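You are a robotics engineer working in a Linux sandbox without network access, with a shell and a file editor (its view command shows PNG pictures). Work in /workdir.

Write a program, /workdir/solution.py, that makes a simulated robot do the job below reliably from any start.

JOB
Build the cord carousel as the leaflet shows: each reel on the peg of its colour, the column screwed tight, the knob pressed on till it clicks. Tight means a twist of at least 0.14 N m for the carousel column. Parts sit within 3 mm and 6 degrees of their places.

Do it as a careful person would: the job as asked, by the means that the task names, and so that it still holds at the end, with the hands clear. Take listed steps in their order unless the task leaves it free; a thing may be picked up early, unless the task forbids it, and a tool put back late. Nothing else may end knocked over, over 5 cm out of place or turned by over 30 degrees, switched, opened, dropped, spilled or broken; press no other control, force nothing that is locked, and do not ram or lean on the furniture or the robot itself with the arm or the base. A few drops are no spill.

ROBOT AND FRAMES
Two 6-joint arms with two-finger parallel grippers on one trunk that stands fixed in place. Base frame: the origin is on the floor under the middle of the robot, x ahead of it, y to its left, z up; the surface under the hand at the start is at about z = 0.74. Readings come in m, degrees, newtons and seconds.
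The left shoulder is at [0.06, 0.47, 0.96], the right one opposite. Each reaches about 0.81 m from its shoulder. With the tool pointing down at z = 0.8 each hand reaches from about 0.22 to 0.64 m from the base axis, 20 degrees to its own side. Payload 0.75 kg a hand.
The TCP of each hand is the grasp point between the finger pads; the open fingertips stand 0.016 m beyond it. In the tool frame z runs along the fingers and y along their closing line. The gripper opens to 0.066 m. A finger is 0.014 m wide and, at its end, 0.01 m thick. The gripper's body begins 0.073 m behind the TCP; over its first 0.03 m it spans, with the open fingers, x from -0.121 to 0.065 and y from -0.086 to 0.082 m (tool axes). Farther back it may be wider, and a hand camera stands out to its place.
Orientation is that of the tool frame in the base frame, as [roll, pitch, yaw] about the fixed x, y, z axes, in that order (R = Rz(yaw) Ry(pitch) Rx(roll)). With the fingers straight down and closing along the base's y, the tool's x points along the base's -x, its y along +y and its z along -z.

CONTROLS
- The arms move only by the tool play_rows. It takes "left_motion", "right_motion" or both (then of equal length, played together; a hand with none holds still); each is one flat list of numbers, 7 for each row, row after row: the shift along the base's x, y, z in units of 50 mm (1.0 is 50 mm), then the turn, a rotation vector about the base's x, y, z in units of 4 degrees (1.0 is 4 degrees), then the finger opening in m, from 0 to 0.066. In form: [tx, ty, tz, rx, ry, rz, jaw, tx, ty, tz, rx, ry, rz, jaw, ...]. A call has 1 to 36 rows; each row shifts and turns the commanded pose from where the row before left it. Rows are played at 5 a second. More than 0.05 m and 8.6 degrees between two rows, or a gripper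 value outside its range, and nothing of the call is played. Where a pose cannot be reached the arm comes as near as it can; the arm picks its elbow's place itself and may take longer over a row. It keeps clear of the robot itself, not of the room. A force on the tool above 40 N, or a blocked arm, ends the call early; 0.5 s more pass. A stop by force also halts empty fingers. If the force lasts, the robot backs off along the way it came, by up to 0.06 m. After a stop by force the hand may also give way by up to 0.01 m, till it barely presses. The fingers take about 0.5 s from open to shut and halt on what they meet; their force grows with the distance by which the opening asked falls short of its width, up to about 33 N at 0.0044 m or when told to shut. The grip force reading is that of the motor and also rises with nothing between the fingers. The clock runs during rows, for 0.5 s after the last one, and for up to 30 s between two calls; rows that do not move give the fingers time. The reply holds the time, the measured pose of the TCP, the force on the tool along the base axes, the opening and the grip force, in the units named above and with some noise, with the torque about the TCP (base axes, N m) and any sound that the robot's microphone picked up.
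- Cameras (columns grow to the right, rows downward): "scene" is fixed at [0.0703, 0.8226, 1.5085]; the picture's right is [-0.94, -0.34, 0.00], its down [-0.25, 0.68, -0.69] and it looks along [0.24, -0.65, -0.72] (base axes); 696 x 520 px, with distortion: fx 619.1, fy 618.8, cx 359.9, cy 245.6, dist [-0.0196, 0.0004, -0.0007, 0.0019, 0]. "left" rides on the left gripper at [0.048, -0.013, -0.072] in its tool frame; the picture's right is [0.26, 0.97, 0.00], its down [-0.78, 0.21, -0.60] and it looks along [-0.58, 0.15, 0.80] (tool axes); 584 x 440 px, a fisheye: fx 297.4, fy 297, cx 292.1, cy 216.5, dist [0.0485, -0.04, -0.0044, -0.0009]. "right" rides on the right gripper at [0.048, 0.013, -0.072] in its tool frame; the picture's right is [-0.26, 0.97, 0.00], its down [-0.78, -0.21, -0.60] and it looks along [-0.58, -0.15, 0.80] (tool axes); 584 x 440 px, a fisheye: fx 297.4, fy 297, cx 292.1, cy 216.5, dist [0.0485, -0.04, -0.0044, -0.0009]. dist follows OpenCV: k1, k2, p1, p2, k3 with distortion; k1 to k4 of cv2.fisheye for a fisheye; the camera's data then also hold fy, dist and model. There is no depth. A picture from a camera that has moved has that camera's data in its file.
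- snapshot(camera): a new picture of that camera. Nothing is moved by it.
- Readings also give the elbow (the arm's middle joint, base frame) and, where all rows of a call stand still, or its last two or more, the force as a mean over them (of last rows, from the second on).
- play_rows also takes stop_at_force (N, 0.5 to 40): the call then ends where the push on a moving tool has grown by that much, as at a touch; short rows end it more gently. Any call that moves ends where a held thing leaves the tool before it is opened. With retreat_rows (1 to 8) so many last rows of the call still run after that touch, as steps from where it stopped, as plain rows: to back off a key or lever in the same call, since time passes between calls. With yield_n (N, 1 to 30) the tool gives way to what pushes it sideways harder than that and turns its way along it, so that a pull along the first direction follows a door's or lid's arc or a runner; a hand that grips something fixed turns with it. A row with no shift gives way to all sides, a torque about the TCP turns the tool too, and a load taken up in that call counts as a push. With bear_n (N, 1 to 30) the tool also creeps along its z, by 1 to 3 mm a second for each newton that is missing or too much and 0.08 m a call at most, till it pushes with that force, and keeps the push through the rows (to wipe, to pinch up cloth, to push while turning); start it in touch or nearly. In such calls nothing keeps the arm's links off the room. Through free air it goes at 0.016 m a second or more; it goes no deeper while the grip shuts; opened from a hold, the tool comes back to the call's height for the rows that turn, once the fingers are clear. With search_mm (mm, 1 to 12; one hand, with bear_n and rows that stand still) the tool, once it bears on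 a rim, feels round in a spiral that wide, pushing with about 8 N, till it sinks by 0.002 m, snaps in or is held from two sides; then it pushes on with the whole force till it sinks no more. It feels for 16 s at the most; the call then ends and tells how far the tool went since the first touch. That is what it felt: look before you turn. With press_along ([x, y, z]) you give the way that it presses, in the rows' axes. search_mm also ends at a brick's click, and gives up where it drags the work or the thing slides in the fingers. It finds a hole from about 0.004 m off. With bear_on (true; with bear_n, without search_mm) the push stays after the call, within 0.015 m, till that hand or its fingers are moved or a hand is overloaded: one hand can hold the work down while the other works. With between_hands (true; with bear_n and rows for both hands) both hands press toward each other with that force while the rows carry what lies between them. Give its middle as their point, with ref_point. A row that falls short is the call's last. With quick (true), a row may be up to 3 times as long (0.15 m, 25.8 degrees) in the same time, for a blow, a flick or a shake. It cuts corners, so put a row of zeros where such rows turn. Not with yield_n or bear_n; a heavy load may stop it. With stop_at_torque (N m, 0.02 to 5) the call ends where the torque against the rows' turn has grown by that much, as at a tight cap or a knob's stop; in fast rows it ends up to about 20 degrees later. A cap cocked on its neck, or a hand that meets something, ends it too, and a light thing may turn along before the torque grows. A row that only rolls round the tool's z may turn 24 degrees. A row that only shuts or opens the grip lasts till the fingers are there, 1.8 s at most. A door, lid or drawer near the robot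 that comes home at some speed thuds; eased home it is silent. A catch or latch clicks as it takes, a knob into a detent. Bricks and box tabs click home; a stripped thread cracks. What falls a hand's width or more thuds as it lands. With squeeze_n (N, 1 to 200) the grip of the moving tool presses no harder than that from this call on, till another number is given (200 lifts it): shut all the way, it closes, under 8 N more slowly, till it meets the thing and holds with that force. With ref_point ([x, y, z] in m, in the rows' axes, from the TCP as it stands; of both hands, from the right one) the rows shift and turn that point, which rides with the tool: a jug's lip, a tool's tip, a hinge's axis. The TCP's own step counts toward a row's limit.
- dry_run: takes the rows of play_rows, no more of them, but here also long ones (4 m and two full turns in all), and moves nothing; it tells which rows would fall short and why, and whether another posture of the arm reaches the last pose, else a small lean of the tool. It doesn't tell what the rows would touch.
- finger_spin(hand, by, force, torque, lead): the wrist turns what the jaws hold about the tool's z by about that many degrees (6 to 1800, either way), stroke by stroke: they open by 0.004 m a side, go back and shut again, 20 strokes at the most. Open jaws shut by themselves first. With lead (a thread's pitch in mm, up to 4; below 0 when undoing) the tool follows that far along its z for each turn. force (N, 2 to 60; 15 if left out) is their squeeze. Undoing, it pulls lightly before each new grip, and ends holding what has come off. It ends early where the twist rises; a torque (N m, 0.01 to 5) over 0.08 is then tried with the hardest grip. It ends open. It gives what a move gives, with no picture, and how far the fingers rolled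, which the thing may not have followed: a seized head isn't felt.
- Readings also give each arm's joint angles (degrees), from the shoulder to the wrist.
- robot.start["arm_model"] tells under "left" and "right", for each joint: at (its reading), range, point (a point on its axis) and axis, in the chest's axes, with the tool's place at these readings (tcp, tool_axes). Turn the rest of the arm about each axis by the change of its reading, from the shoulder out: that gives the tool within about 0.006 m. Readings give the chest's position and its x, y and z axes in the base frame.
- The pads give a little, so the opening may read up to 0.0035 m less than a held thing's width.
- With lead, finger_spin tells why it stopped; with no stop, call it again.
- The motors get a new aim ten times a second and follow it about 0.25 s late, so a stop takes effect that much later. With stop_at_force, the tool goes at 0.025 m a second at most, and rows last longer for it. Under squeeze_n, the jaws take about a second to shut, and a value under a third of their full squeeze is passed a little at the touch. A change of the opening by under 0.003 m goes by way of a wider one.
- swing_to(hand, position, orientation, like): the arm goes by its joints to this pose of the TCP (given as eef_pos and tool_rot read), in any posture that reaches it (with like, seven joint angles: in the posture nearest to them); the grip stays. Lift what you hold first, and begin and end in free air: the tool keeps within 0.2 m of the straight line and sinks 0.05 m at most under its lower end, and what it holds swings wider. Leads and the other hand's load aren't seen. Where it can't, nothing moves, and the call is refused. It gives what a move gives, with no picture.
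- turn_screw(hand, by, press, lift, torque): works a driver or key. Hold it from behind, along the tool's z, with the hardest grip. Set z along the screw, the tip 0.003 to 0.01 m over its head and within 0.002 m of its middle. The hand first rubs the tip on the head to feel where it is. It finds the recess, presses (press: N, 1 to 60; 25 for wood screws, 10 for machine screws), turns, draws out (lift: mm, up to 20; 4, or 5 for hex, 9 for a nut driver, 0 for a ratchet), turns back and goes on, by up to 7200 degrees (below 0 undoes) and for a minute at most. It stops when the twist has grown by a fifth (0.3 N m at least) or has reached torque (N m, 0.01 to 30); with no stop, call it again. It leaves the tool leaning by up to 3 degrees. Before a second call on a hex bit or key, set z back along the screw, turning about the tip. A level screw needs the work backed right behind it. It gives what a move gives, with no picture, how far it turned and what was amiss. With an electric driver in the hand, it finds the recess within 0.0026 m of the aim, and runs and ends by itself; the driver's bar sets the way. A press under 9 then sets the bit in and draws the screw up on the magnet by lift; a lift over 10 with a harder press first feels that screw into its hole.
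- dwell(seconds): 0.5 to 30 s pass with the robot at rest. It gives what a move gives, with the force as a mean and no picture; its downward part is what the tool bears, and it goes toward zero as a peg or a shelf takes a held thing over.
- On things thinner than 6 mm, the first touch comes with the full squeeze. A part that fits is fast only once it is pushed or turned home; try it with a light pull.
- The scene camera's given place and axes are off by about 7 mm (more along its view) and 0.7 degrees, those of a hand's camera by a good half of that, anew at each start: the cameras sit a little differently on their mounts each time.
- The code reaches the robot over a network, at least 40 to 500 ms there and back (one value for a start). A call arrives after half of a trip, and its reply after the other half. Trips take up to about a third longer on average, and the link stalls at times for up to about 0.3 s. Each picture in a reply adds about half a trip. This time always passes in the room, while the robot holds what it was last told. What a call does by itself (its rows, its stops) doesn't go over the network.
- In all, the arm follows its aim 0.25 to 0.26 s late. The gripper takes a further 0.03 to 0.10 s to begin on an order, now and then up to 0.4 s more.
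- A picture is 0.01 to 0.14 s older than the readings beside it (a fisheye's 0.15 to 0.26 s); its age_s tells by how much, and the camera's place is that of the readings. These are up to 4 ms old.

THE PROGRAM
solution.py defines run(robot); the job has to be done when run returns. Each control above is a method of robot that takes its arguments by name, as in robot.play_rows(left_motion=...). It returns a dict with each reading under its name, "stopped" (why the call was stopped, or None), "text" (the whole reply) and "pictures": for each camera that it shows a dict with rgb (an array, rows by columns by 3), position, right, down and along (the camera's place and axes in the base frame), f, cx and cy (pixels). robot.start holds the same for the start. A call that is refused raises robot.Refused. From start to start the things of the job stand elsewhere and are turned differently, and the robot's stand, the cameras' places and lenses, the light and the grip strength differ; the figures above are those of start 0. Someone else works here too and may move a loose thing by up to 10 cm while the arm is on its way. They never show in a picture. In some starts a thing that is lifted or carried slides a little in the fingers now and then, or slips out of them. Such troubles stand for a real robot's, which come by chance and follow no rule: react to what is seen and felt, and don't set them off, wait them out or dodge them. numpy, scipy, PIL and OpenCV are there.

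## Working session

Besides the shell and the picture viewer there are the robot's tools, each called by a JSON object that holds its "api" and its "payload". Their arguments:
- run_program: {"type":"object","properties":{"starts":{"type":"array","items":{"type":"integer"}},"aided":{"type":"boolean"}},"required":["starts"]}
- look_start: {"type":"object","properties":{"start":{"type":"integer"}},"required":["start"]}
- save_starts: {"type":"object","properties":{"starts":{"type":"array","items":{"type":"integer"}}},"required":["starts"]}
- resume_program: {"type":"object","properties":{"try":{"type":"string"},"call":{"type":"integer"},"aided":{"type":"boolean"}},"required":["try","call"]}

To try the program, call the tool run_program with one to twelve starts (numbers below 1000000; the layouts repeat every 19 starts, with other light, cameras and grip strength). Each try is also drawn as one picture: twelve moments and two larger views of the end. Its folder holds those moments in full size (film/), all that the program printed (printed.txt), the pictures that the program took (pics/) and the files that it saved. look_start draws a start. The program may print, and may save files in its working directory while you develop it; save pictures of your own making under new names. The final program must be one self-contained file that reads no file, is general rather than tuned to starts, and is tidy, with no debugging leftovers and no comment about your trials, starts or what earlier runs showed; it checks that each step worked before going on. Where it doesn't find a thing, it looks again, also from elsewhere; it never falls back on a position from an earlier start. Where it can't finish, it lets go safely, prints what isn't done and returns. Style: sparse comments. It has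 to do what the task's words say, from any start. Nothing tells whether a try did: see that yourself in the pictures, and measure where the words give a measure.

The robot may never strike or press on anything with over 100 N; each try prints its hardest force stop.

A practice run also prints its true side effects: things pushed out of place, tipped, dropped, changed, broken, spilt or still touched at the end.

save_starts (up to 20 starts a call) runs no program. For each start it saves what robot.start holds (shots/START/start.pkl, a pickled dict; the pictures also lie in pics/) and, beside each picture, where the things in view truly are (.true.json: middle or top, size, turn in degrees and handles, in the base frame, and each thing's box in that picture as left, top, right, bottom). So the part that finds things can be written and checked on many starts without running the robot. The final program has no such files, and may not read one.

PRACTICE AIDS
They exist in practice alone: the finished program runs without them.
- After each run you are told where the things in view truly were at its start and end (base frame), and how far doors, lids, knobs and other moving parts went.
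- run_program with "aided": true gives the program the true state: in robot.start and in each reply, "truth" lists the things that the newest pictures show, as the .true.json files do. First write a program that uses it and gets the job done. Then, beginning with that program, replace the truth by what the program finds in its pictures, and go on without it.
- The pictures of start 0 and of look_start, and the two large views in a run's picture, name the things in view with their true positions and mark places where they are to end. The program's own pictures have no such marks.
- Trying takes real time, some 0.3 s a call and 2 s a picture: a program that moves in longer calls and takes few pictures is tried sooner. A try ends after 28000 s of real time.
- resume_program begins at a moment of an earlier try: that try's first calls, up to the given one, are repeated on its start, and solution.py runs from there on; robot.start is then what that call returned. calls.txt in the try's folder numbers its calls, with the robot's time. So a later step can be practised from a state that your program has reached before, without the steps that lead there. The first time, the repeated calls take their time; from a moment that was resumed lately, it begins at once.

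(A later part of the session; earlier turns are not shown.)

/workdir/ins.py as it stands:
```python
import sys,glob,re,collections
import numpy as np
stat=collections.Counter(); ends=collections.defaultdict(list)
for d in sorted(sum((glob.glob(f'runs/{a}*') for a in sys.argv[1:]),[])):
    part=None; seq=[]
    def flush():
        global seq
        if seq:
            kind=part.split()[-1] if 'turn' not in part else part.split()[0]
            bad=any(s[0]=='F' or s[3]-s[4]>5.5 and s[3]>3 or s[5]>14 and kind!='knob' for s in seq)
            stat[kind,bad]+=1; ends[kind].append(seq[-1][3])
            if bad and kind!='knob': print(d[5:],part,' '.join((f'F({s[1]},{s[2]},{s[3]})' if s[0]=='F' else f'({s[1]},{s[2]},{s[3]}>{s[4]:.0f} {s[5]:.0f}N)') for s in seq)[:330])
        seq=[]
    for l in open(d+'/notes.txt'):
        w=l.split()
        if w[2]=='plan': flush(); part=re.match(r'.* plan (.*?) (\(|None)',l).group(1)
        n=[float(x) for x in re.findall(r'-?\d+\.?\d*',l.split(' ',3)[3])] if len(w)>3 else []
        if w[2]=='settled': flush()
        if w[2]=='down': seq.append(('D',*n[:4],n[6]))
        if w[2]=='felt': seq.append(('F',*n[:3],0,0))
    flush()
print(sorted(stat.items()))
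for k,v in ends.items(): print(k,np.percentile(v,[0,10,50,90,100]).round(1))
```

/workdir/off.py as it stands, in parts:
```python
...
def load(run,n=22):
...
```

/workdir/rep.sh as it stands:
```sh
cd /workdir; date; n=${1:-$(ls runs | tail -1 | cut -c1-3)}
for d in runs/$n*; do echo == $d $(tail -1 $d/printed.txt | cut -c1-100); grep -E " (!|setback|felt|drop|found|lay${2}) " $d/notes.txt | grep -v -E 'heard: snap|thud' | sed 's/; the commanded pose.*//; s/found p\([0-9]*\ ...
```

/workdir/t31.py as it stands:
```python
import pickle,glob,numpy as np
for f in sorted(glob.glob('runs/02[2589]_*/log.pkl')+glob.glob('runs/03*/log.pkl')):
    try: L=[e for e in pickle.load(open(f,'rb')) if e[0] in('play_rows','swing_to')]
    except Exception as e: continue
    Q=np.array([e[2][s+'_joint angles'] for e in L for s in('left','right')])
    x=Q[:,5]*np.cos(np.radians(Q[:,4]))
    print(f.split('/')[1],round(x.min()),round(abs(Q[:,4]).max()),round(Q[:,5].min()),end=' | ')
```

{"api": "run_program", "payload": {"starts": [300,301,302,303,304,305,306,307,308,309,310,311]}}

```text
start 300: the program ran to its end; ended at 1156 s after 532 calls; force stops 0; side effects: none; picture: runs/036_start300/film.png
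truly, at the start (base frame, m): carousel foot middle [0.41, 0.15, 0.775], turned -90.0 degrees; thrust ring middle [0.524, 0.104, 0.745], turned -94.0 degrees; large turntable middle [0.503, 0.377, 0.757], turned -92.0 degrees; satin cord reel middle [0.292, -0.092, 0.763], turned -151.0 degrees; satin cord reel middle [0.336, 0.292, 0.763], turned -164.0 degrees; satin cord reel middle [0.294, 0.54, 0.763], turned -173.0 degrees; satin cord reel middle [0.375, -0.146, 0.763], turned 174.0 degrees; satin cord reel middle [0.287, 0.154, 0.763], turned -160.0 degrees; small turntable middle [0.562, -0.152, 0.757], turned -3.0 degrees; satin cord reel middle [0.409, 0.019, 0.763], turned -3.0 degrees; satin cord reel middle [0.41, 0.563, 0.763], turned -169.0 degrees; satin cord reel middle [0.485, 0.008, 0.763], turned -8.0 degrees; satin cord reel middle [0.331, 0.437, 0.763], turned -37.0 degrees; satin cord reel middle [0.29, 0.002, 0.763], turned -176.0 degrees; carousel column middle [0.539, 0.212, 0.787], turned 180.0 degrees; carousel knob middle [0.599, 0.068, 0.761], turned 5.0 degrees
truly, at the end (base frame, m): carousel foot middle [0.41, 0.15, 0.775], turned -90.0 degrees; large turntable middle [0.41, 0.15, 0.789], turned -126.0 degrees; satin cord reel middle [0.358, 0.186, 0.803], turned -130.0 degrees; satin cord reel middle [0.36, 0.112, 0.803], turned 176.0 degrees; satin cord reel middle [0.472, 0.15, 0.803], turned 174.0 degrees; satin cord reel middle [0.429, 0.209, 0.803], turned 171.0 degrees; small turntable middle [0.41, 0.15, 0.87], turned 75.0 degrees; satin cord reel middle [0.47, 0.134, 0.884], turned 16.0 degrees; satin cord reel middle [0.444, 0.202, 0.884], turned 140.0 degrees; satin cord reel middle [0.37, 0.2, 0.884], turned -10.0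 degrees; satin cord reel middle [0.35, 0.128, 0.884], turned -81.0 degrees; satin cord reel middle [0.413, 0.087, 0.884], turned 165.0 degrees; carousel column middle [0.41, 0.15, 0.844], turned 114.0 degrees; carousel knob middle [0.41, 0.15, 0.899], turned 13.0 degrees
done

start 301: the program ran to its end; ended at 1026 s after 545 calls; force stops 0; side effects: none; picture: runs/036_start301/film.png
truly, at the start (base frame, m): carousel foot middle [0.373, -0.004, 0.775], turned 179.0 degrees; thrust ring middle [0.353, 0.186, 0.745], turned 94.0 degrees; large turntable middle [0.522, 0.241, 0.757], turned 88.0 degrees; satin cord reel middle [0.334, -0.15, 0.763], turned -85.0 degrees; satin cord reel middle [0.271, 0.148, 0.763], turned -75.0 degrees; satin cord reel middle [0.22, 0.374, 0.763], turned 23.0 degrees; satin cord reel middle [0.259, -0.419, 0.763], turned -124.0 degrees; satin cord reel middle [0.325, 0.42, 0.763], turned -11.0 degrees; small turntable middle [0.581, -0.272, 0.757], turned 93.0 degrees; satin cord reel middle [0.265, -0.137, 0.763], turned -85.0 degrees; satin cord reel middle [0.361, 0.315, 0.763], turned 131.0 degrees; satin cord reel middle [0.317, -0.308, 0.763], turned -130.0 degrees; satin cord reel middle [0.283, 0.247, 0.763], turned -92.0 degrees; satin cord reel middle [0.414, -0.347, 0.763], turned -25.0 degrees; carousel column middle [0.247, -0.029, 0.787], turned -150.0 degrees; carousel knob middle [0.515, -0.077, 0.761], turned 10.0 degrees
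truly, at the end (base frame, m): carousel foot middle [0.373, -0.004, 0.775], turned 179.0 degrees; large turntable middle [0.373, -0.005, 0.789], turned 53.0 degrees; satin cord reel middle [0.422, -0.043, 0.803], turned -69.0 degrees; satin cord reel middle [0.352, -0.065, 0.803], turned -38.0 degrees; small turntable middle [0.373, -0.004, 0.87], turned 126.0 degrees; satin cord reel middle [0.424, 0.033, 0.884], turned -126.0 degrees; satin cord reel middle [0.353, 0.055, 0.884], turned 102.0 degrees; satin cord reel middle [0.309, -0.004, 0.884], turned -103.0 degrees; satin cord reel middle [0.354, -0.064, 0.884], turned -48.0 degrees; satin cord reel middle [0.424, -0.04, 0.884], turned 6.0 degrees; carousel column middle [0.373, -0.004, 0.844], turned -135.0 degrees; carousel knob middle [0.373, -0.004, 0.899], turned -40.0 degrees
done

start 302: the program ran to its end; ended at 1271 s after 664 calls; force stops 0; side effects: none; picture: runs/036_start302/film.png
truly, at the start (base frame, m): carousel foot middle [0.492, 0.017, 0.775], turned -95.0 degrees; thrust ring middle [0.624, 0.042, 0.745], turned -154.0 degrees; large turntable middle [0.578, 0.241, 0.757], turned -72.0 degrees; satin cord reel middle [0.356, -0.161, 0.763], turned -74.0 degrees; satin cord reel middle [0.348, 0.168, 0.763], turned 88.0 degrees; satin cord reel middle [0.406, 0.357, 0.763], turned 71.0 degrees; satin cord reel middle [0.496, -0.283, 0.763], turned 35.0 degrees; satin cord reel middle [0.365, 0.457, 0.763], turned -107.0 degrees; small turntable middle [0.644, -0.187, 0.757], turned 1.0 degrees; satin cord reel middle [0.356, -0.036, 0.763], turned 133.0 degrees; satin cord reel middle [0.541, 0.449, 0.763], turned 123.0 degrees; satin cord reel middle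 [0.436, -0.173, 0.763], turned 21.0 degrees; satin cord reel middle [0.367, 0.277, 0.763], turned 32.0 degrees; satin cord reel middle [0.409, -0.253, 0.763], turned -9.0 degrees; carousel column middle [0.326, 0.102, 0.787], turned -159.0 degrees; carousel knob middle [0.412, 0.199, 0.761], turned 29.0 degrees
truly, at the end (base frame, m): carousel foot middle [0.492, 0.017, 0.775], turned -95.0 degrees; large turntable middle [0.492, 0.017, 0.789], turned -102.0 degrees; satin cord reel middle [0.43, 0.03, 0.803], turned -77.0 degrees; satin cord reel middle [0.461, -0.038, 0.803], turned 126.0 degrees; satin cord reel middle [0.534, -0.029, 0.803], turned 23.0 degrees; satin cord reel middle [0.549, 0.043, 0.803], turned 84.0 degrees; small turntable middle [0.491, 0.017, 0.87], turned 1.0 degrees; satin cord reel middle [0.492, -0.046, 0.884], turned 123.0 degrees; satin cord reel middle [0.551, -0.001, 0.884], turned 133.0 degrees; satin cord reel middle [0.527, 0.068, 0.884], turned 14.0 degrees; satin cord reel middle [0.454, 0.066, 0.884], turned 21.0 degrees; satin cord reel middle [0.431, -0.004, 0.884], turned -1.0 degrees; carousel knob middle [0.492, 0.017, 0.899], turned 56.0 degrees
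done

start 303: the program ran to its end; ended at 1323 s after 558 calls; force stops 0; side effects: none; picture: runs/036_start303/film.png
truly, at the start (base frame, m): carousel foot middle [0.369, 0.09, 0.775], turned -88.0 degrees; thrust ring middle [0.498, 0.112, 0.745], turned -110.0 degrees; large turntable middle [0.488, 0.316, 0.757], turned -79.0 degrees; satin cord reel middle [0.247, -0.067, 0.763], turned 174.0 degrees; satin cord reel middle [0.312, 0.231, 0.763], turned 158.0 degrees; satin cord reel middle [0.251, 0.493, 0.763], turned 71.0 degrees; satin cord reel middle [0.27, -0.323, 0.763], turned -34.0 degrees; satin cord reel middle [0.235, 0.129, 0.763], turned -150.0 degrees; small turntable middle [0.51, -0.129, 0.757], turned -160.0 degrees; satin cord reel middle [0.331, -0.089, 0.763], turned -178.0 degrees; satin cord reel middle [0.349, 0.516, 0.763], turned -163.0 degrees; satin cord reel middle [0.234, 0.04, 0.763], turned 28.0 degrees; satin cord reel middle [0.307, 0.371, 0.763], turned 10.0 degrees; satin cord reel middle [0.264, -0.232, 0.763], turned -96.0 degrees; carousel column middle [0.493, 0.037, 0.787], turned -107.0 degrees; carousel knob middle [0.597, 0.151, 0.761], turned -53.0 degrees
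truly, at the end (base frame, m): large turntable middle [0.369, 0.09, 0.789], turned -112.0 degrees; satin cord reel middle [0.329, 0.041, 0.803], turned 142.0 degrees; satin cord reel middle [0.372, 0.153, 0.803], turned -123.0 degrees; small turntable middle [0.369, 0.09, 0.87], turned -136.0 degrees; satin cord reel middle [0.325, 0.136, 0.884], turned -165.0 degrees; satin cord reel middle [0.312, 0.063, 0.884], turned 131.0 degrees; satin cord reel middle [0.377, 0.028, 0.884], turned 20.0 degrees; satin cord reel middle [0.43, 0.079, 0.884], turned -49.0 degrees; satin cord reel middle [0.399, 0.146, 0.884], turned -8.0 degrees; carousel knob middle [0.369, 0.09, 0.899], turned -73.0 degrees
done

start 304: the program ran to its end; ended at 1017 s after 532 calls; force stops 0; side effects: none; picture: runs/036_start304/film.png
truly, at the start (base frame, m): carousel foot middle [0.386, 0.118, 0.775], turned -91.0 degrees; thrust ring middle [0.475, 0.237, 0.745], turned -86.0 degrees; large turntable middle [0.496, 0.386, 0.757], turned -86.0 degrees; satin cord reel middle [0.257, -0.069, 0.763], turned -79.0 degrees; satin cord reel middle [0.278, 0.247, 0.763], turned -69.0 degrees; satin cord reel middle [0.241, 0.457, 0.763], turned 102.0 degrees; satin cord reel middle [0.313, -0.225, 0.763], turned -141.0 degrees; satin cord reel middle [0.345, 0.37, 0.763], turned 70.0 degrees; small turntable middle [0.486, -0.126, 0.757], turned -5.0 degrees; satin cord reel middle [0.26, 0.082, 0.763], turned -88.0 degrees; satin cord reel middle [0.41, 0.541, 0.763], turned 147.0 degrees; satin cord reel middle [0.261, 0.161, 0.763], turned 89.0 degrees; satin cord reel middle [0.261, 0.327, 0.763], turned 13.0 degrees; satin cord reel middle [0.341,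 -0.077, 0.763], turned 74.0 degrees; carousel column middle [0.553, 0.215, 0.787], turned -92.0 degrees; carousel knob middle [0.594, 0.096, 0.761], turned -56.0 degrees
truly, at the end (base frame, m): carousel foot middle [0.386, 0.118, 0.775], turned -91.0 degrees; large turntable middle [0.386, 0.118, 0.789], turned -123.0 degrees; satin cord reel middle [0.333, 0.153, 0.803], turned -84.0 degrees; satin cord reel middle [0.336, 0.079, 0.803], turned -77.0 degrees; satin cord reel middle [0.402, 0.18, 0.803], turned 54.0 degrees; small turntable middle [0.385, 0.119, 0.87], turned 40.0 degrees; satin cord reel middle [0.426, 0.071, 0.884], turned -73.0 degrees; satin cord reel middle [0.444, 0.142, 0.884], turned 80.0 degrees; satin cord reel middle [0.381, 0.181, 0.884], turned 119.0 degrees; satin cord reel middle [0.324, 0.133, 0.884], turned -29.0 degrees; satin cord reel middle [0.353, 0.065, 0.884], turned 81.0 degrees; carousel knob middle [0.386, 0.118, 0.899], turned -68.0 degrees
done

start 305: the program ran to its end; ended at 1181 s after 524 calls; force stops 0; side effects: none; picture: runs/036_start305/film.png
truly, at the start (base frame, m): carousel foot middle [0.424, 0.082, 0.775], turned -89.0 degrees; thrust ring middle [0.297, 0.001, 0.745], turned 82.0 degrees; large turntable middle [0.545, 0.31, 0.757], turned -70.0 degrees; satin cord reel middle [0.273, -0.202, 0.763], turned 155.0 degrees; satin cord reel middle [0.326, 0.234, 0.763], turned -39.0 degrees; satin cord reel middle [0.327, 0.443, 0.763], turned -60.0 degrees; satin cord reel middle [0.427, -0.286, 0.763], turned -40.0 degrees; satin cord reel middle [0.395, 0.32, 0.763], turned 70.0 degrees; small turntable middle [0.573, -0.182, 0.757], turned -94.0 degrees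; satin cord reel middle [0.408, -0.183, 0.763], turned 172.0 degrees; satin cord reel middle [0.439, 0.485, 0.763], turned -18.0 degrees; satin cord reel middle [0.34, -0.09, 0.763], turned 140.0 degrees; satin cord reel middle [0.304, 0.358, 0.763], turned 30.0 degrees; satin cord reel middle [0.314, -0.301, 0.763], turned -61.0 degrees; carousel column middle [0.615, -0.012, 0.787], turned -134.0 degrees; carousel knob middle [0.633, 0.145, 0.761], turned 4.0 degrees
truly, at the end (base frame, m): carousel foot middle [0.424, 0.082, 0.775], turned -89.0 degrees; large turntable middle [0.424, 0.082, 0.789], turned -99.0 degrees; satin cord reel middle [0.362, 0.092, 0.803], turned 114.0 degrees; satin cord reel middle [0.481, 0.111, 0.803], turned 9.0 degrees; satin cord reel middle [0.414, 0.144, 0.803], turned 93.0 degrees; small turntable middle [0.424, 0.082, 0.87], turned -78.0 degrees; satin cord reel middle [0.362, 0.069, 0.884], turned -164.0 degrees; satin cord reel middle [0.418, 0.02, 0.884], turned -64.0 degrees; satin cord reel middle [0.481, 0.057, 0.884], turned 149.0 degrees; satin cord reel middle [0.465, 0.129, 0.884], turned 16.0 degrees; satin cord reel middle [0.392, 0.137, 0.884], turned 12.0 degrees; carousel knob middle [0.424, 0.082, 0.899], turned -13.0 degrees
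done

start 306: the program ran to its end; ended at 1261 s after 533 calls; force stops 0; side effects: none; picture: runs/036_start306/film.png
truly, at the start (base frame, m): carousel foot middle [0.299, -0.031, 0.775], turned 1.0 degrees; thrust ring middle [0.359, 0.099, 0.745], turned 107.0 degrees; large turntable middle [0.557, 0.267, 0.757], turned -81.0 degrees; satin cord reel middle [0.283, -0.346, 0.763], turned 102.0 degrees; satin cord reel middle [0.241, 0.31, 0.763], turned -103.0 degrees; satin cord reel middle [0.363, 0.432, 0.763], turned -12.0 degrees; satin cord reel middle [0.266, -0.173, 0.763], turned -8.0 degrees; satin cord reel middle [0.441, 0.04, 0.763], turned 5.0 degrees; small turntable middle [0.442, -0.309, 0.757], turned 161.0 degrees; satin cord reel middle [0.423, -0.046, 0.763], turned -93.0 degrees; satin cord reel middle [0.379, 0.283, 0.763], turned -39.0 degrees; satin cord reel middle [0.586, -0.037, 0.763], turned -87.0 degrees; satin cord reel middle [0.388, 0.185, 0.763], turned -68.0 degrees; satin cord reel middle [0.273, -0.264, 0.763], turned 68.0 degrees; carousel column middle [0.519, -0.134, 0.787], turned -49.0 degrees; carousel knob middle [0.556, 0.069, 0.761], turned 124.0 degrees
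truly, at the end (base frame, m): carousel foot middle [0.299, -0.031, 0.775], turned 1.0 degrees; large turntable middle [0.299, -0.031, 0.789], turned -122.0 degrees; satin cord reel middle [0.246, 0.003, 0.803], turned 109.0 degrees; satin cord reel middle [0.251, -0.071, 0.803], turned -109.0 degrees; satin cord reel middle [0.322, -0.089, 0.803], turned -22.0 degrees; satin cord reel middle [0.315, 0.03, 0.803], turned -35.0 degrees; small turntable middle [0.299, -0.031, 0.87], turned -156.0 degrees; satin cord reel middle [0.274, 0.026, 0.884], turned -30.0 degrees; satin cord reel middle [0.237, -0.037, 0.884], turned -81.0 degrees; satin cord reel middle [0.286, -0.093, 0.884], turned -80.0 degrees; satin cord reel middle [0.353, -0.063, 0.884], turned -100.0 degrees; satin cord reel middle [0.346, 0.01, 0.884], turned 71.0 degrees; carousel knob middle [0.299, -0.031, 0.899], turned 99.0 degrees
done

start 307: the program ran to its end; ended at 1035 s after 522 calls; force stops 0; side effects: none; picture: runs/036_start307/film.png
truly, at the start (base frame, m): carousel foot middle [0.423, 0.195, 0.775], turned -101.0 degrees; thrust ring middle [0.638, 0.338, 0.745], turned 92.0 degrees; large turntable middle [0.592, 0.509, 0.757], turned 175.0 degrees; satin cord reel middle [0.401, -0.062, 0.763], turned -85.0 degrees; satin cord reel middle [0.26, 0.199, 0.763], turned -25.0 degrees; satin cord reel middle [0.359, 0.491, 0.763], turned -58.0 degrees; satin cord reel middle [0.324, -0.173, 0.763], turned -105.0 degrees; satin cord reel middle [0.441, 0.431, 0.763], turned -5.0 degrees; small turntable middle [0.535, -0.058, 0.757], turned 90.0 degrees; satin cord reel middle [0.337, 0.055, 0.763], turned -78.0 degrees; satin cord reel middle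 [0.351, 0.605, 0.763], turned 15.0 degrees; satin cord reel middle [0.445, -0.239, 0.763], turned -167.0 degrees; satin cord reel middle [0.297, 0.389, 0.763], turned 0.0 degrees; satin cord reel middle [0.314, -0.074, 0.763], turned -35.0 degrees; carousel column middle [0.446, 0.326, 0.787], turned 95.0 degrees; carousel knob middle [0.642, 0.144, 0.761], turned 45.0 degrees
truly, at the end (base frame, m): carousel foot middle [0.423, 0.195, 0.775], turned -101.0 degrees; large turntable middle [0.424, 0.195, 0.789], turned 135.0 degrees; satin cord reel middle [0.468, 0.239, 0.803], turned -58.0 degrees; satin cord reel middle [0.395, 0.251, 0.803], turned -5.0 degrees; satin cord reel middle [0.362, 0.185, 0.803], turned -119.0 degrees; small turntable middle [0.423, 0.195, 0.87], turned 108.0 degrees; satin cord reel middle [0.483, 0.214, 0.884], turned -29.0 degrees; satin cord reel middle [0.423, 0.258, 0.884], turned -40.0 degrees; satin cord reel middle [0.363, 0.214, 0.884], turned -74.0 degrees; satin cord reel middle [0.386, 0.144, 0.884], turned -25.0 degrees; satin cord reel middle [0.46, 0.144, 0.884], turned -21.0 degrees; carousel knob middle [0.423, 0.195, 0.899], turned 38.0 degrees
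done

start 308: the program ran to its end; ended at 1018 s after 524 calls; force stops 0; side effects: none; picture: runs/036_start308/film.png
truly, at the start (base frame, m): carousel foot middle [0.362, 0.034, 0.775], turned -89.0 degrees; thrust ring middle [0.495, 0.132, 0.745], turned 168.0 degrees; large turntable middle [0.485, 0.27, 0.757], turned -94.0 degrees; satin cord reel middle [0.271, -0.141, 0.763], turned 82.0 degrees; satin cord reel middle [0.265, 0.484, 0.763], turned -25.0 degrees; satin cord reel middle [0.269, 0.379, 0.763], turned -24.0 degrees; satin cord reel middle [0.441, -0.339, 0.763], turned -59.0 degrees; satin cord reel middle [0.343, 0.225, 0.763], turned 89.0 degrees; small turntable middle [0.503, -0.171, 0.757], turned -12.0 degrees; satin cord reel middle [0.247, 0.192, 0.763], turned 5.0 degrees; satin cord reel middle [0.467, 0.422, 0.763], turned 155.0 degrees; satin cord reel middle [0.347, -0.219, 0.763], turned -4.0 degrees; satin cord reel middle [0.261, 0.267, 0.763], turned 19.0 degrees; satin cord reel middle [0.343, -0.323, 0.763], turned 38.0 degrees; carousel column middle [0.241, 0.113, 0.787], turned 148.0 degrees; carousel knob middle [0.576, 0.082, 0.761], turned -44.0 degrees
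truly, at the end (base frame, m): carousel foot middle [0.362, 0.034, 0.775], turned -89.0 degrees; large turntable middle [0.362, 0.034, 0.789], turned -127.0 degrees; satin cord reel middle [0.312, 0.072, 0.803], turned 86.0 degrees; satin cord reel middle [0.31, -0.001, 0.803], turned -92.0 degrees; satin cord reel middle [0.38, -0.026, 0.803], turned -22.0 degrees; satin cord reel middle [0.383, 0.094, 0.803], turned 92.0 degrees; small turntable middle [0.362, 0.034, 0.87], turned 13.0 degrees; satin cord reel middle [0.376, -0.027, 0.884], turned 77.0 degrees; satin cord reel middle [0.424, 0.028, 0.884], turned 113.0 degrees; satin cord reel middle [0.387, 0.091, 0.884], turned -21.0 degrees; satin cord reel middle [0.315, 0.075, 0.884], turned 32.0 degrees; satin cord reel middle [0.308, 0.001, 0.884], turned 110.0 degrees; carousel knob middle [0.362, 0.034, 0.899], turned -62.0 degrees
done

start 309: the program ran to its end; ended at 1082 s after 535 calls; force stops 0; side effects: none; picture: runs/036_start309/film.png
truly, at the start (base frame, m): carousel foot middle [0.41, 0.1, 0.775], turned -90.0 degrees; thrust ring middle [0.293, 0.086, 0.745], turned -61.0 degrees; large turntable middle [0.576, 0.35, 0.757], turned 173.0 degrees; satin cord reel middle [0.351, -0.087, 0.763], turned -162.0 degrees; satin cord reel middle [0.275, 0.16, 0.763], turned -143.0 degrees; satin cord reel middle [0.303, 0.456, 0.763], turned 142.0 degrees; satin cord reel middle [0.438, -0.292, 0.763], turned -131.0 degrees; satin cord reel middle [0.421, 0.251, 0.763], turned -71.0 degrees; small turntable middle [0.585, -0.127, 0.757], turned 8.0 degrees; satin cord reel middle [0.287, -0.012, 0.763], turned 105.0 degrees; satin cord reel middle [0.401,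 0.361, 0.763], turned -41.0 degrees; satin cord reel middle [0.413, -0.168, 0.763], turned 13.0 degrees; satin cord reel middle [0.309, 0.37, 0.763], turned 31.0 degrees; satin cord reel middle [0.311, -0.17, 0.763], turned -138.0 degrees; carousel column middle [0.547, 0.029, 0.787], turned -101.0 degrees; carousel knob middle [0.641, 0.088, 0.761], turned 44.0 degrees
truly, at the end (base frame, m): carousel foot middle [0.41, 0.1, 0.775], turned -90.0 degrees; large turntable middle [0.41, 0.1, 0.789], turned 141.0 degrees; satin cord reel middle [0.45, 0.148, 0.803], turned -140.0 degrees; satin cord reel middle [0.375, 0.152, 0.803], turned -133.0 degrees; satin cord reel middle [0.349, 0.083, 0.803], turned 90.0 degrees; small turntable middle [0.41, 0.1, 0.87], turned 15.0 degrees; satin cord reel middle [0.426, 0.039, 0.884], turned 54.0 degrees; satin cord reel middle [0.472, 0.096, 0.884], turned -73.0 degrees; satin cord reel middle [0.433, 0.158, 0.884], turned 123.0 degrees; satin cord reel middle [0.361, 0.139, 0.884], turned 22.0 degrees; satin cord reel middle [0.357, 0.066, 0.884], turned -103.0 degrees; carousel knob middle [0.41, 0.1, 0.899], turned 42.0 degrees
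done

start 310: the program ran to its end; ended at 1066 s after 546 calls; force stops 0; side effects: none; picture: runs/036_start310/film.png
truly, at the start (base frame, m): carousel foot middle [0.41, 0.05, 0.775], turned -90.0 degrees; thrust ring middle [0.636, 0.139, 0.745], turned 32.0 degrees; large turntable middle [0.569, 0.371, 0.757], turned -174.0 degrees; satin cord reel middle [0.391, -0.111, 0.763], turned -145.0 degrees; satin cord reel middle [0.403, 0.221, 0.763], turned -127.0 degrees; satin cord reel middle [0.289, 0.342, 0.763], turned 19.0 degrees; satin cord reel middle [0.379, -0.264, 0.763], turned 39.0 degrees; satin cord reel middle [0.263, 0.01, 0.763], turned -153.0 degrees; small turntable middle [0.571, -0.193, 0.757], turned -51.0 degrees; satin cord reel middle [0.312, 0.185, 0.763], turned 28.0 degrees; satin cord reel middle [0.402, 0.379, 0.763], turned -19.0 degrees; satin cord reel middle [0.261, -0.259, 0.763], turned 51.0 degrees; satin cord reel middle [0.303, 0.439, 0.763], turned -59.0 degrees; satin cord reel middle [0.37, -0.363, 0.763], turned 95.0 degrees; carousel column middle [0.547, 0.041, 0.787], turned -153.0 degrees; carousel knob middle [0.491, 0.202, 0.761], turned -138.0 degrees
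truly, at the end (base frame, m): carousel foot middle [0.41, 0.05, 0.775], turned -90.0 degrees; large turntable middle [0.41, 0.05, 0.789], turned 150.0 degrees; satin cord reel middle [0.442, 0.104, 0.803], turned -146.0 degrees; satin cord reel middle [0.368, 0.097, 0.803], turned -141.0 degrees; satin cord reel middle [0.353, 0.025, 0.803], turned -11.0 degrees; satin cord reel middle [0.416, -0.012, 0.803], turned 70.0 degrees; small turntable middle [0.41, 0.05, 0.87], turned -21.0 degrees; satin cord reel middle [0.388, -0.008, 0.884], turned 48.0 degrees; satin cord reel middle [0.458, 0.011, 0.884], turned 10.0 degrees; satin cord reel middle [0.462, 0.085, 0.884], turned 143.0 degrees; satin cord reel middle [0.393, 0.112, 0.884], turned -93.0 degrees; satin cord reel middle [0.347, 0.053, 0.884], turned -162.0 degrees; carousel knob middle [0.41, 0.05, 0.899], turned 155.0 degrees
done

start 311: the program ran to its end; ended at 1055 s after 550 calls; force stops 0; side effects: none; picture: runs/036_start311/film.png
truly, at the start (base frame, m): carousel foot middle [0.409, 0.158, 0.775], turned -93.0 degrees; thrust ring middle [0.588, 0.034, 0.745], turned -164.0 degrees; large turntable middle [0.532, 0.38, 0.757], turned -12.0 degrees; satin cord reel middle [0.343, -0.245, 0.763], turned 61.0 degrees; satin cord reel middle [0.262, 0.253, 0.763], turned -8.0 degrees; satin cord reel middle [0.433, 0.57, 0.763], turned -132.0 degrees; satin cord reel middle [0.327, -0.108, 0.763], turned 59.0 degrees; satin cord reel middle [0.341, 0.297, 0.763], turned 53.0 degrees; small turntable middle [0.54, -0.179, 0.757], turned 97.0 degrees; satin cord reel middle [0.374, 0.012, 0.763], turned -86.0 degrees; satin cord reel middle [0.342, 0.526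, 0.763], turned -146.0 degrees; satin cord reel middle [0.276, -0.017, 0.763], turned 130.0 degrees; satin cord reel middle [0.259, 0.41, 0.763], turned 166.0 degrees; satin cord reel middle [0.236, 0.072, 0.763], turned -147.0 degrees; carousel column middle [0.525, -0.011, 0.787], turned 76.0 degrees; carousel knob middle [0.618, 0.099, 0.761], turned -151.0 degrees
truly, at the end (base frame, m): carousel foot middle [0.409, 0.158, 0.775], turned -93.0 degrees; large turntable middle [0.409, 0.158, 0.789], turned -40.0 degrees; satin cord reel middle [0.369, 0.109, 0.803], turned 132.0 degrees; satin cord reel middle [0.442, 0.105, 0.803], turned -3.0 degrees; satin cord reel middle [0.351, 0.181, 0.803], turned 41.0 degrees; small turntable middle [0.409, 0.158, 0.87], turned 134.0 degrees; satin cord reel middle [0.454, 0.201, 0.884], turned 20.0 degrees; satin cord reel middle [0.382, 0.214, 0.884], turned 164.0 degrees; satin cord reel middle [0.347, 0.148, 0.884], turned 135.0 degrees; satin cord reel middle [0.399, 0.095, 0.884], turned 136.0 degrees; satin cord reel middle [0.464, 0.129, 0.884], turned -145.0 degrees; carousel knob middle [0.409, 0.158, 0.899], turned -161.0 degrees
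done
```

```bash
cd /workdir; sh rep.sh 036 | cut -c1-150; python ins.py 036 | cut -c1-250; python t31.py | tr '|' '\n' | grep 036 | tr '\n' '|'; rm -f runs/03[345]*/log.pkl
```

```text
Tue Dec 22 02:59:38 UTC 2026
== runs/036_start300 done
337 735 twists [ 0.   8.6 35.6 51.6]
== runs/036_start301 done
348 690 ! play_rows stopped in row 6 (left hand): the torque grew by the amount asked
374 722 twists [ 0.  22.4 27.4 24.2 22.5 22.  38.9 57.1]
== runs/036_start302 done
482 912 twists [ 0.  20.7 23.3 26.5 24.9 28.  29.8 34.5 39.4 38.9 41.8]
== runs/036_start303 done
214 518 white reel GONE
220 531 found p72 white reel [ 25.  -63.7  -0. ] 0.0 False
379 899 twists [ 0.  24.1 27.1 27.1 28.  32.  27.  31.  32.1 32.1 30.1 32.1 43. ]
== runs/036_start304 done
349 700 ! play_rows stopped in row 3 (left hand): the torque grew by the amount asked
440 862 blue reel GONE
446 872 found p114 blue reel [-68.5 -44.3  -0. ] 0.0 False
368 720 twists [ 0.  24.  30.  32.1 29.  28.1 22.  32.1 30.1 33.1 34.  36.1 42.1]
== runs/036_start305 done
336 772 ! play_rows stopped in row 3 (left hand): the torque grew by the amount asked
353 796 twists [ 0.  26.9 32.  33.1 37.  38.  34.  31.  32.  44. ]
== runs/036_start306 done
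528 1248 felt left [-0.9  0.5  1.7]
359 852 twists [ 0.  27.  29.2 32.3 30.  35.2 39.1 39.  30.1 22.2 29.1 32.1 40.  47.1]
== runs/036_start307 done
332 668 twists [ 0.  29.  28.  29.  31.  25.9 24.9 30.9 43. ]
== runs/036_start308 done
342 678 ! play_rows stopped in row 7 (left hand): the torque grew by the amount asked
354 693 twists [ 0.  24.1 20.  33.1 48. ]
== runs/036_start309 done
335 692 ! play_rows stopped in row 6 (left hand): the torque grew by the amount asked
352 711 ! play_rows None left hand out of reach, approached as far as the arm can: row 1 (row 1: the arm can't take that pose from
532 1074 ! play_rows None heard: pop
351 710 twists [ 0.  18.  21.1 22.  21.  22.  31.  32.  30.  22.  47. ]
== runs/036_start310 done
346 686 ! play_rows stopped in row 5 (left hand): the torque grew by the amount asked
362 704 twists [ 0.  28.8 26.9 28.9 32.  30.  33.  30.  31.9 39.  44. ]
== runs/036_start311 done
124 277 red reel GONE
130 290 found p48 red reel [42.6 31.9 -0. ] 0.0 False
356 706 ! play_rows stopped in row 6 (left hand): the torque grew by the amount asked
380 731 twists [ 0.  13.1 28.1 27.1 24.1 28.  32.1 32.  38.  35.  35.1 31.  38.  38.1 34.1 34.1 42.1]
036_start301 yellow reel (0.9,-0.0,18.9>19 3N) (0.8,-0.5,9.2>9 3N) (1.3,-0.5,6.2>-1 -0N) (1.6,-0.3,3.8>-2 9N) (1.8,-0.3,3.3>-5 10N)
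036_start305 column (0.5,1.6,5.5>0 7N) (1.1,2.2,5.3>-2 8N) (1.0,0.7,0.3>-2 11N)
036_start307 pink reel (-0.2,-0.2,19.8>19 4N) (-0.4,-0.1,11.9>10 3N) (2.3,1.7,7.7>2 3N) (0.6,-0.0,-0.2>-2 4N)
036_start307 small turntable (0.1,0.1,32.7>33 3N) (-0.3,0.2,23.3>23 4N) (-0.5,0.3,13.4>13 3N) (-0.5,-0.1,4.5>3 6N) (0.1,-0.2,4.0>-2 16N) (0.4,-0.2,3.8>-5 21N)
036_start308 small turntable (0.9,1.5,36.5>29 8N) (0.5,-0.1,29.3>27 3N) (0.3,0.2,23.0>19 2N) (0.3,0.3,16.2>13 3N) (0.3,0.1,7.4>6 3N) (0.7,0.3,0.9>-2 8N)
036_start311 small turntable (2.1,-1.4,35.6>31 7N) (2.1,-1.5,28.2>26 6N) (2.5,-1.6,26.1>18 14N) (2.5,-1.5,25.0>16 15N) (0.3,0.3,13.7>15 -6N) (-0.0,-0.4,4.3>4 4N) (0.2,-0.3,0.8>-2 10N)
[(('column', False), 11), (('column', True), 1), (('knob', False), 8), (('knob', True), 4), (('large', False), 12), (('reel', False), 118), (('reel', True), 2), (('ring', False), 12), (('small', False), 9), (('small', True), 3)]
ring [-0.5 -0.1  0.3  1.1  1.7]
large [-0.5  0.1  0.6  1.2  1.6]
reel [-1.5 -0.8  0.2  1.3  3.3]
column [0.3 0.4 0.6 1.5 1.6]
small [0.4 0.6 0.8 1.1 3.8]
knob [-0.1  0.2  1.1  1.4  1.7]
 036_start300 14 58 14 | 036_start301 16 37 16 | 036_start302 18 52 18 | 036_start303 19 59 21 | 036_start304 19 37 20 | 036_start305 16 38 16 | 036_start306 18 38 21 | 036_start307 22 57 25 | 036_start308 17 52 17 | 036_start309 14 43 17 | 036_start310 19 46 23 | 036_start311 8 61 8 |
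```

```bash
cd /workdir; tail -22 runs/036_start309/notes.txt | cut -c1-200; grep -B3 -A3 "352 711" runs/036_start309/notes.txt | cut -c1-300; grep -l "pop" runs/0*/notes.txt; tail -12 runs/036_start309/calls.txt | cut -c1-200
```

```text
503 1013 settled right [-0.3 -1.3  0.1]
504 1014 down right [ 1.7 -1.8 14.8] 16 [3.9, 5.7, 3.7]
505 1016 down right [ 1.8 -1.7  5.5] 5 [2.8, 2.9, 4.1]
506 1017 down right [ 2.1 -1.2 -0.4] -2 [5.4, 10.2, 8.9]
509 1021 sight p128 black reel [-0.3 -1.7  0. ] [0. 0. 0.] (0.81, 189.0)
509 1021 plan knob (7.4, 'left', 36)
513 1040 sight p129 knob [-0.3  0.2  0. ] [0. 0. 0.] (0.71, 89.0)
515 1042 sight p130 knob [-0.1  0.1  0. ] [0. 0. 0.] (0.69, 114.0)
515 1042 grasp left [ 0.4 -0.  -1. ]
516 1045 shut left 32.1
518 1046 inspect p131 knob [-1.2  0.8  1.1] [-0.2  0.3  0.2] (0.32, 0.67, 0.63)
521 1060 inspect p132 knob [ 1.3 -0.2 -0.8] [ 0.3  3.2 -0.2] (0.32, 0.66, 0.63)
521 1060 sight p132 small turntable [-1.   0.5  0. ] [0.  0.  3.8] (0.63, 639.0)
524 1064 inspect p133 knob [-0.   0.6 -0.3] [-0.4  1.3  0.3] (0.32, 0.61, 0.57)
524 1064 over left [0.3 1.4 8. ]
526 1067 settled left [-0.4  0.5  2.5]
527 1068 down left [ 0.9 -0.3 10.3] 5 [-3.4, 4.4, 11.9]
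528 1070 down left [ 2.  -0.8  9.3] 0 [-7.6, 7.5, 14.5]
529 1070 inspect p134 knob [ 0.   0.1 -0.2] [-0.3  0.2  0.3] (0.32, 0.53, 0.48, 0.45, 0.04, 0.29, 0.42, 0.39, 0.31, 0.32)
530 1072 ! play_rows None heard: snap
530 1072 down left [ 1.6  0.4 -0.1] -1 [-0.6, -1.0, 5.9]
532 1074 ! play_rows None heard: pop
339 697 sight p87 large turntable [-0.  -0.1  0. ] [ 0.   0.  -0.2] (0.62, 759.0)
341 701 shut left 34.3 [ 0.2 -0.5  0.5] 0.02
351 710 twists [ 0.  18.  21.1 22.  21.  22.  31.  32.  30.  22.  47. ]
352 711 ! play_rows None left hand out of reach, approached as far as the arm can: row 1 (row 1: the arm can't take that pose from this posture; short by 0.0 m and 3.0 degrees)
356 716 plan small turntable (5.2, 'right', 30)
359 731 sight p88 large turntable [-0.1 -0.   0. ] [ 0.   0.  -0.1] (0.72, 503.0)
361 737 sight p89 small turntable [-0.7  0.5  0. ] [0. 0. 0.] (0.7, 462.0)
runs/036_start309/notes.txt
524 1064.6 s snapshot
525 1066.0 s play_rows
526 1067.1 s play_rows
527 1068.4 s play_rows
528 1069.7 s play_rows
529 1069.8 s snapshot
530 1071.9 s play_rows
531 1072.8 s swing_to
532 1074.4 s play_rows
533 1076.3 s play_rows
534 1076.5 s snapshot
535 1082.4 s play_rows
```

```bash
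cd /workdir; export OMP_NUM_THREADS=1; cat > t33.py <<'EOF'
import pickle,sys,glob,numpy as np
for d in sorted(sum((glob.glob(f'runs/{a}*') for a in sys.argv[1:]),[])):
    try: L=[e for e in pickle.load(open(d+'/log.pkl','rb')) if e[0] not in('fit','state')]
    except Exception: continue
    I=[i for i,e in enumerate(L) if i and 'snap' in str(e[2].get('heard',''))]
    print('==',d,[(i,e[2]['heard']) for i,e in enumerate(L) if i and e[2].get('heard')])
    i=I[-1]; side='left' if 'left_motion' in L[i][1] else 'right'
    for j in range(i-2,min(i+4,len(L))):
        n,k,r=L[j]
        if n!='snapshot': print('  ',j,n[:5],(np.array(r[side+'_eef_pos'])*1000).round(1),r[side+'_tool_rot'],r[side+'_wrist_force'],r[side+'_ft_torque'],round(r[side+'_opening']*1000,1),r.get('heard',''))
EOF
python t33.py 036 | cut -c1-170; python - <<'EOF'
import pickle
L=[e for e in pickle.load(open('/workdir/runs/036_start309/log.pkl','rb')) if e[0] not in('fit','state')]
print(L[532][1]); print(L[532][2]['text'])
EOF
```

```text
== runs/036_start300 [(527, 'snap')]
   526 play_ [412.2 157.1 911.2] [-175.6, 37.9, 145.0] [5.1, -5.2, -1.0] [0.35, 0.28, -0.03] 32.1 
   527 play_ [413.  157.  909.6] [-175.5, 38.4, 144.9] [-4.6, 3.6, 9.4] [0.42, 0.45, -0.14] 32.1 snap
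   528 swing [413.  156.9 909.6] [-175.6, 38.4, 144.9] [-0.5, 0.3, 3.5] [-0.11, 0.46, -0.18] 32.1 
   529 play_ [413.4 157.3 909.7] [-175.9, 38.5, 144.7] [1.2, -1.0, 1.1] [0.17, 0.23, 0.05] 43.5 
   530 play_ [402.  167.7 950.3] [-175.9, 38.5, 144.7] [1.8, -0.6, -6.7] [-0.23, -0.18, 0.04] 43.5 
== runs/036_start301 [(540, 'snap')]
   538 play_ [372.3  -5.7 930.4] [178.1, 24.1, -122.6] [7.2, 11.2, -2.3] [-0.05, 0.13, -0.01] 32.1 
   539 play_ [372.7  -7.  921.4] [178.3, 24.1, -122.4] [-1.1, 1.0, 2.9] [-0.1, -0.04, 0.02] 32.1 
   540 play_ [373.   -6.7 915. ] [178.1, 24.0, -122.4] [-3.0, -3.5, 10.5] [-0.41, 0.32, 0.04] 32.1 snap
   541 swing [372.9  -6.9 915.2] [177.9, 23.7, -122.5] [-7.7, -10.6, -6.8] [0.47, -0.32, -0.02] 32.1 
   542 play_ [373.3  -6.2 916.3] [177.9, 23.9, -122.5] [-2.1, -3.1, -0.9] [-0.17, 0.15, 0.03] 43.3 
   543 play_ [368.6 -12.  959.8] [177.8, 24.1, -121.9] [1.6, 1.5, -6.6] [0.19, -0.2, -0.02] 43.3 
== runs/036_start302 [(659, 'snap')]
   657 play_ [489.8   7.4 926. ] [176.0, 24.7, 130.6] [-11.6, 12.8, -1.8] [-0.15, -0.26, -0.03] 32.4 
   658 play_ [489.4   8.3 915.2] [176.2, 24.1, 130.1] [0.9, -2.1, 4.6] [0.3, 0.12, 0.01] 32.4 
   659 play_ [490.    8.2 910.5] [176.3, 24.3, 130.2] [-0.5, 0.3, 8.6] [0.17, 0.39, -0.11] 32.4 snap
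   660 swing [489.7   8.4 910.7] [176.4, 24.2, 130.3] [-5.3, 6.3, -4.2] [-0.45, -0.33, -0.08] 32.4 
   661 play_ [489.7   8.4 911. ] [176.2, 24.2, 129.8] [2.0, -2.6, -1.0] [0.22, 0.15, 0.01] 43.1 
   662 play_ [483.5  13.9 956.6] [176.5, 24.5, 130.0] [2.7, -3.8, -4.9] [-0.24, -0.09, 0.0] 43.1 
== runs/036_start303 [(553, 'snap')]
   551 play_ [369.8  91.3 922.1] [179.7, 15.7, 131.9] [-6.4, 6.7, -1.6] [-0.08, -0.1, -0.02] 32.4 
   552 play_ [369.7  91.3 911.8] [179.7, 15.4, 132.0] [-0.1, -0.4, 3.5] [0.17, 0.23, 0.02] 32.4 
   553 play_ [369.5  91.5 906.9] [179.7, 15.6, 131.9] [-0.6, 1.8, 10.6] [0.4, 0.42, 0.01] 32.4 snap
   554 swing [369.5  91.5 906.8] [179.6, 15.6, 131.9] [3.5, -2.0, 1.4] [-0.12, 0.04, -0.02] 32.4 
   555 play_ [369.4  91.5 907. ] [179.6, 15.6, 131.7] [-1.2, 1.1, -1.7] [-0.18, -0.08, 0.04] 42.5 
   556 play_ [365.   95.7 949.8] [179.7, 15.7, 131.6] [0.3, -1.3, -5.2] [-0.23, -0.21, 0.05] 42.5 
== runs/036_start304 [(527, 'snap')]
   525 play_ [383.5 112.9 925.1] [-179.3, 26.0, 134.0] [7.3, -9.2, -2.6] [0.22, 0.1, -0.01] 32.8 
   526 play_ [383.6 113.2 914.8] [-179.2, 25.9, 133.9] [0.8, -1.4, 4.5] [0.27, 0.08, -0.01] 32.8 
   527 play_ [383.9 113.  910.6] [-179.2, 26.0, 133.8] [-3.3, 3.8, 10.2] [0.39, 0.44, -0.03] 32.8 snap
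   528 swing [383.8 112.9 910.7] [-179.3, 26.0, 133.8] [-1.8, 3.2, 0.5] [-0.01, -0.12, -0.08] 32.8 
   529 play_ [383.8 112.7 910.9] [-179.2, 26.0, 133.8] [-1.7, 1.9, -0.7] [0.09, -0.02, -0.03] 42.7 
   530 play_ [378.2 118.3 952.7] [-179.1, 26.2, 133.8] [1.1, -1.6, -6.8] [-0.14, -0.19, -0.08] 42.7 
== runs/036_start305 [(519, 'snap')]
   517 play_ [424.3  76.5 920.8] [179.0, 24.2, 132.1] [-0.8, 1.2, 13.7] [0.44, 0.53, 0.02] 32.1 
   518 play_ [423.4  76.6 915.1] [179.0, 24.0, 131.7] [1.6, -1.5, 3.4] [0.29, 0.16, -0.03] 32.1 
   519 play_ [423.8  76.8 910.3] [179.1, 24.0, 132.0] [-3.7, 4.5, 6.4] [0.06, 0.23, -0.03] 32.1 snap
   520 swing [423.7  77.  910.4] [179.2, 23.9, 132.0] [-6.2, 6.0, -5.0] [-0.25, -0.63, 0.09] 32.1 
   521 play_ [424.3  76.4 910.8] [179.2, 24.1, 131.9] [1.4, -1.1, -1.3] [0.18, 0.23, 0.04] 43.3 
   522 play_ [419.1  82.3 952.9] [179.2, 24.0, 132.0] [0.4, -0.5, -6.3] [-0.23, -0.22, -0.02] 43.3 
== runs/036_start306 [(527, 'snap')]
   526 play_ [300.  -37.  921.9] [177.2, 25.1, 113.1] [7.0, -14.8, 3.3] [0.14, 0.13, 0.04] 32.2 
   527 play_ [296.7 -33.7 908.8] [177.1, 27.1, 112.9] [1.3, -4.6, 2.6] [0.33, 0.14, -0.09] 32.2 snap
   528 swing [296.7 -33.5 908.9] [177.1, 27.1, 112.8] [-0.7, 0.3, -5.8] [0.0, 0.12, -0.08] 32.2 
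   529 swing [296.7 -33.7 908.9] [177.1, 27.1, 112.8] [2.5, -5.8, -1.6] [0.3, 0.5, -0.16] 32.2 
   530 play_ [296.9 -34.1 909.2] [177.0, 27.3, 112.7] [2.2, -4.5, -0.7] [0.18, 0.11, 0.03] 43.5 
== runs/036_start307 [(517, 'snap')]
   515 play_ [422.8 195.5 919.5] [177.8, 30.8, 139.0] [0.3, 1.0, 6.4] [0.25, 0.23, -0.01] 32.2 
   516 play_ [422.7 195.7 911.4] [178.1, 30.8, 139.5] [0.2, 0.8, 6.0] [0.15, 0.28, 0.07] 32.2 
   517 play_ [422.8 195.8 910.9] [178.1, 30.8, 139.6] [-1.5, 1.4, 8.2] [0.06, 0.41, -0.03] 32.2 snap
   518 swing [422.5 196.1 910.3] [178.2, 30.6, 139.7] [-4.5, 4.2, -4.3] [-0.54, -0.24, -0.11] 32.2 
   519 play_ [422.4 195.7 910.5] [178.3, 30.6, 139.7] [-1.5, 1.1, 0.5] [0.2, 0.07, -0.06] 43.3 
   520 play_ [413.  201.9 952.7] [178.3, 30.7, 139.3] [1.1, -0.4, -7.0] [-0.08, -0.25, -0.06] 43.3 
== runs/036_start308 [(519, 'snap')]
   517 play_ [363.   29.8 919.3] [174.1, 20.8, 119.7] [-1.3, 1.2, -4.8] [0.13, 0.12, 0.05] 32.2 
   518 play_ [363.2  30.1 910.4] [174.0, 20.8, 119.9] [2.1, -1.3, 4.4] [0.25, 0.21, 0.06] 32.2 
   519 play_ [363.3  30.  904.2] [174.2, 21.0, 120.0] [-2.5, 2.0, 12.6] [0.55, -0.18, 0.2] 32.2 snap
   520 swing [363.   30.2 904.2] [174.3, 20.9, 120.0] [-4.2, 4.6, -4.2] [-0.25, -0.57, 0.06] 32.2 
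   521 play_ [363.2  29.7 904.5] [174.3, 21.1, 120.0] [1.3, -1.8, -0.7] [0.3, 0.07, 0.03] 43.5 
   522 play_ [361.5  37.8 946.9] [173.9, 21.4, 120.3] [-0.5, 0.2, -6.0] [-0.22, -0.2, -0.01] 43.5 
== runs/036_start309 [(530, 'snap'), (532, 'pop')]
   528 play_ [410.6 105.3 918.3] [-176.1, 41.6, 150.3] [-7.6, 7.5, 14.5] [0.3, 0.19, 0.04] 32.1 
   530 play_ [410.7 106.1 908.9] [-175.9, 40.8, 150.6] [-0.6, -1.0, 5.9] [0.69, 0.0, 0.3] 32.1 snap
   531 swing [410.7 106.1 909. ] [-175.9, 40.6, 150.4] [0.7, -0.6, -4.4] [0.14, -0.24, 0.15] 32.1 
   532 play_ [411.8 105.9 909.9] [-176.1, 41.0, 150.4] [2.3, -2.7, -0.4] [0.18, 0.09, 0.16] 43.1 pop
   533 play_ [398.8 114.1 952.3] [-176.2, 40.9, 150.6] [6.4, -6.6, -2.5] [0.21, 0.15, 0.11] 43.1 
== runs/036_start310 [(540, 'snap')]
   538 play_ [410.3  46.6 918.5] [177.4, 0.3, 123.6] [-1.0, 2.3, 1.0] [0.05, 0.0, 0.0] 32.4 
   539 play_ [409.7  47.1 906.7] [177.5, 0.4, 123.5] [4.4, -6.7, 4.2] [0.19, 0.06, 0.0] 32.4 
   540 play_ [409.9  47.  903.2] [177.6, 0.7, 123.5] [7.3, -10.6, 14.0] [0.34, 0.43, -0.01] 32.4 snap
   541 swing [409.6  46.9 903.3] [177.6, 0.6, 123.4] [-0.9, 2.9, -4.2] [0.02, 0.37, -0.06] 32.4 
   542 play_ [409.7  46.7 903.6] [177.6, 0.7, 123.4] [-3.5, 2.2, -1.3] [0.02, 0.03, -0.01] 43.3 
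   543 play_ [410.3  43.9 950.2] [177.6, 1.0, 123.6] [1.7, -1.4, -5.6] [-0.14, -0.22, 0.02] 43.3 
== runs/036_start311 [(545, 'snap')]
   543 play_ [413.1 160.9 919.1] [179.7, 30.8, 138.4] [-1.3, 2.0, 12.0] [0.34, 0.4, 0.01] 32.2 
   544 play_ [412.4 161.2 910.7] [179.2, 30.7, 138.3] [0.7, 0.3, 4.4] [0.05, 0.17, 0.05] 32.3 
   545 play_ [412.7 161.3 909.1] [179.3, 30.7, 138.4] [-2.4, 0.7, 8.3] [-0.03, -0.03, -0.05] 32.3 snap
   546 swing [412.6 161.3 909.1] [179.3, 30.7, 138.5] [3.0, -0.7, 0.0] [-0.43, -0.07, -0.08] 32.3 
   547 play_ [412.8 161.5 909.2] [179.2, 30.7, 138.6] [2.0, -0.3, -2.1] [-0.07, -0.01, 0.04] 43.5 
   548 play_ [402.2 167.2 952.2] [179.0, 30.9, 138.6] [1.4, -0.9, -6.5] [-0.22, -0.17, -0.04] 43.5 
{'left_motion': [0.0, 0.0, 0.0, 0.0, 0.0, 0.0, 0.043000000000000003, 0.0, 0.0, 0.0, 0.0, 0.0, 0.0, 0.043000000000000003, 0.0, 0.0, 0.0, 0.0, 0.0, 0.0, 0.043000000000000003, 0.0, 0.0, 0.0, 0.0, 0.0, 0.0, 0.043000000000000003]}
t: 1074.4
left_eef_pos: [0.4118, 0.1059, 0.9099]
left_tool_rot: [-176.1, 41.0, 150.4]
left_wrist_force: [2.3, -2.7, -0.4]
left_mean force: [2.36, -2.68, -0.98]
left_ft_torque: [0.18, 0.09, 0.16]
left_opening: 0.0431
left_grasp_force: 0.0
left_joint angles: [49.6, 14.7, 0.0, 110.9, -33.7, 16.8, 47.7]
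left_elbow: [0.1451, 0.3685, 1.2377]
right_eef_pos: [0.296, -0.4968, 0.9982]
right_tool_rot: [178.4, -0.3, 172.9]
right_wrist_force: [1.4, -0.6, 0.0]
right_mean force: [1.37, -0.12, -0.01]
right_ft_torque: [0.0, -0.01, -0.02]
right_opening: 0.0586
right_grasp_force: 0.0
right_joint angles: [-7.8, -21.5, 0.0, 123.7, 1.6, 78.2, -1.1]
right_elbow: [0.0092, -0.4608, 1.2605]
left joints allow a turn about the tool's z of: [220.0, -130.0]
chest position: [-0.0, -0.0001, 0.9602]
chest axes: [[1.0, 0.0, 0.0], [0.0, 1.0, 0.0], [0.0, 0.0, 1.0]]
heard: pop
```

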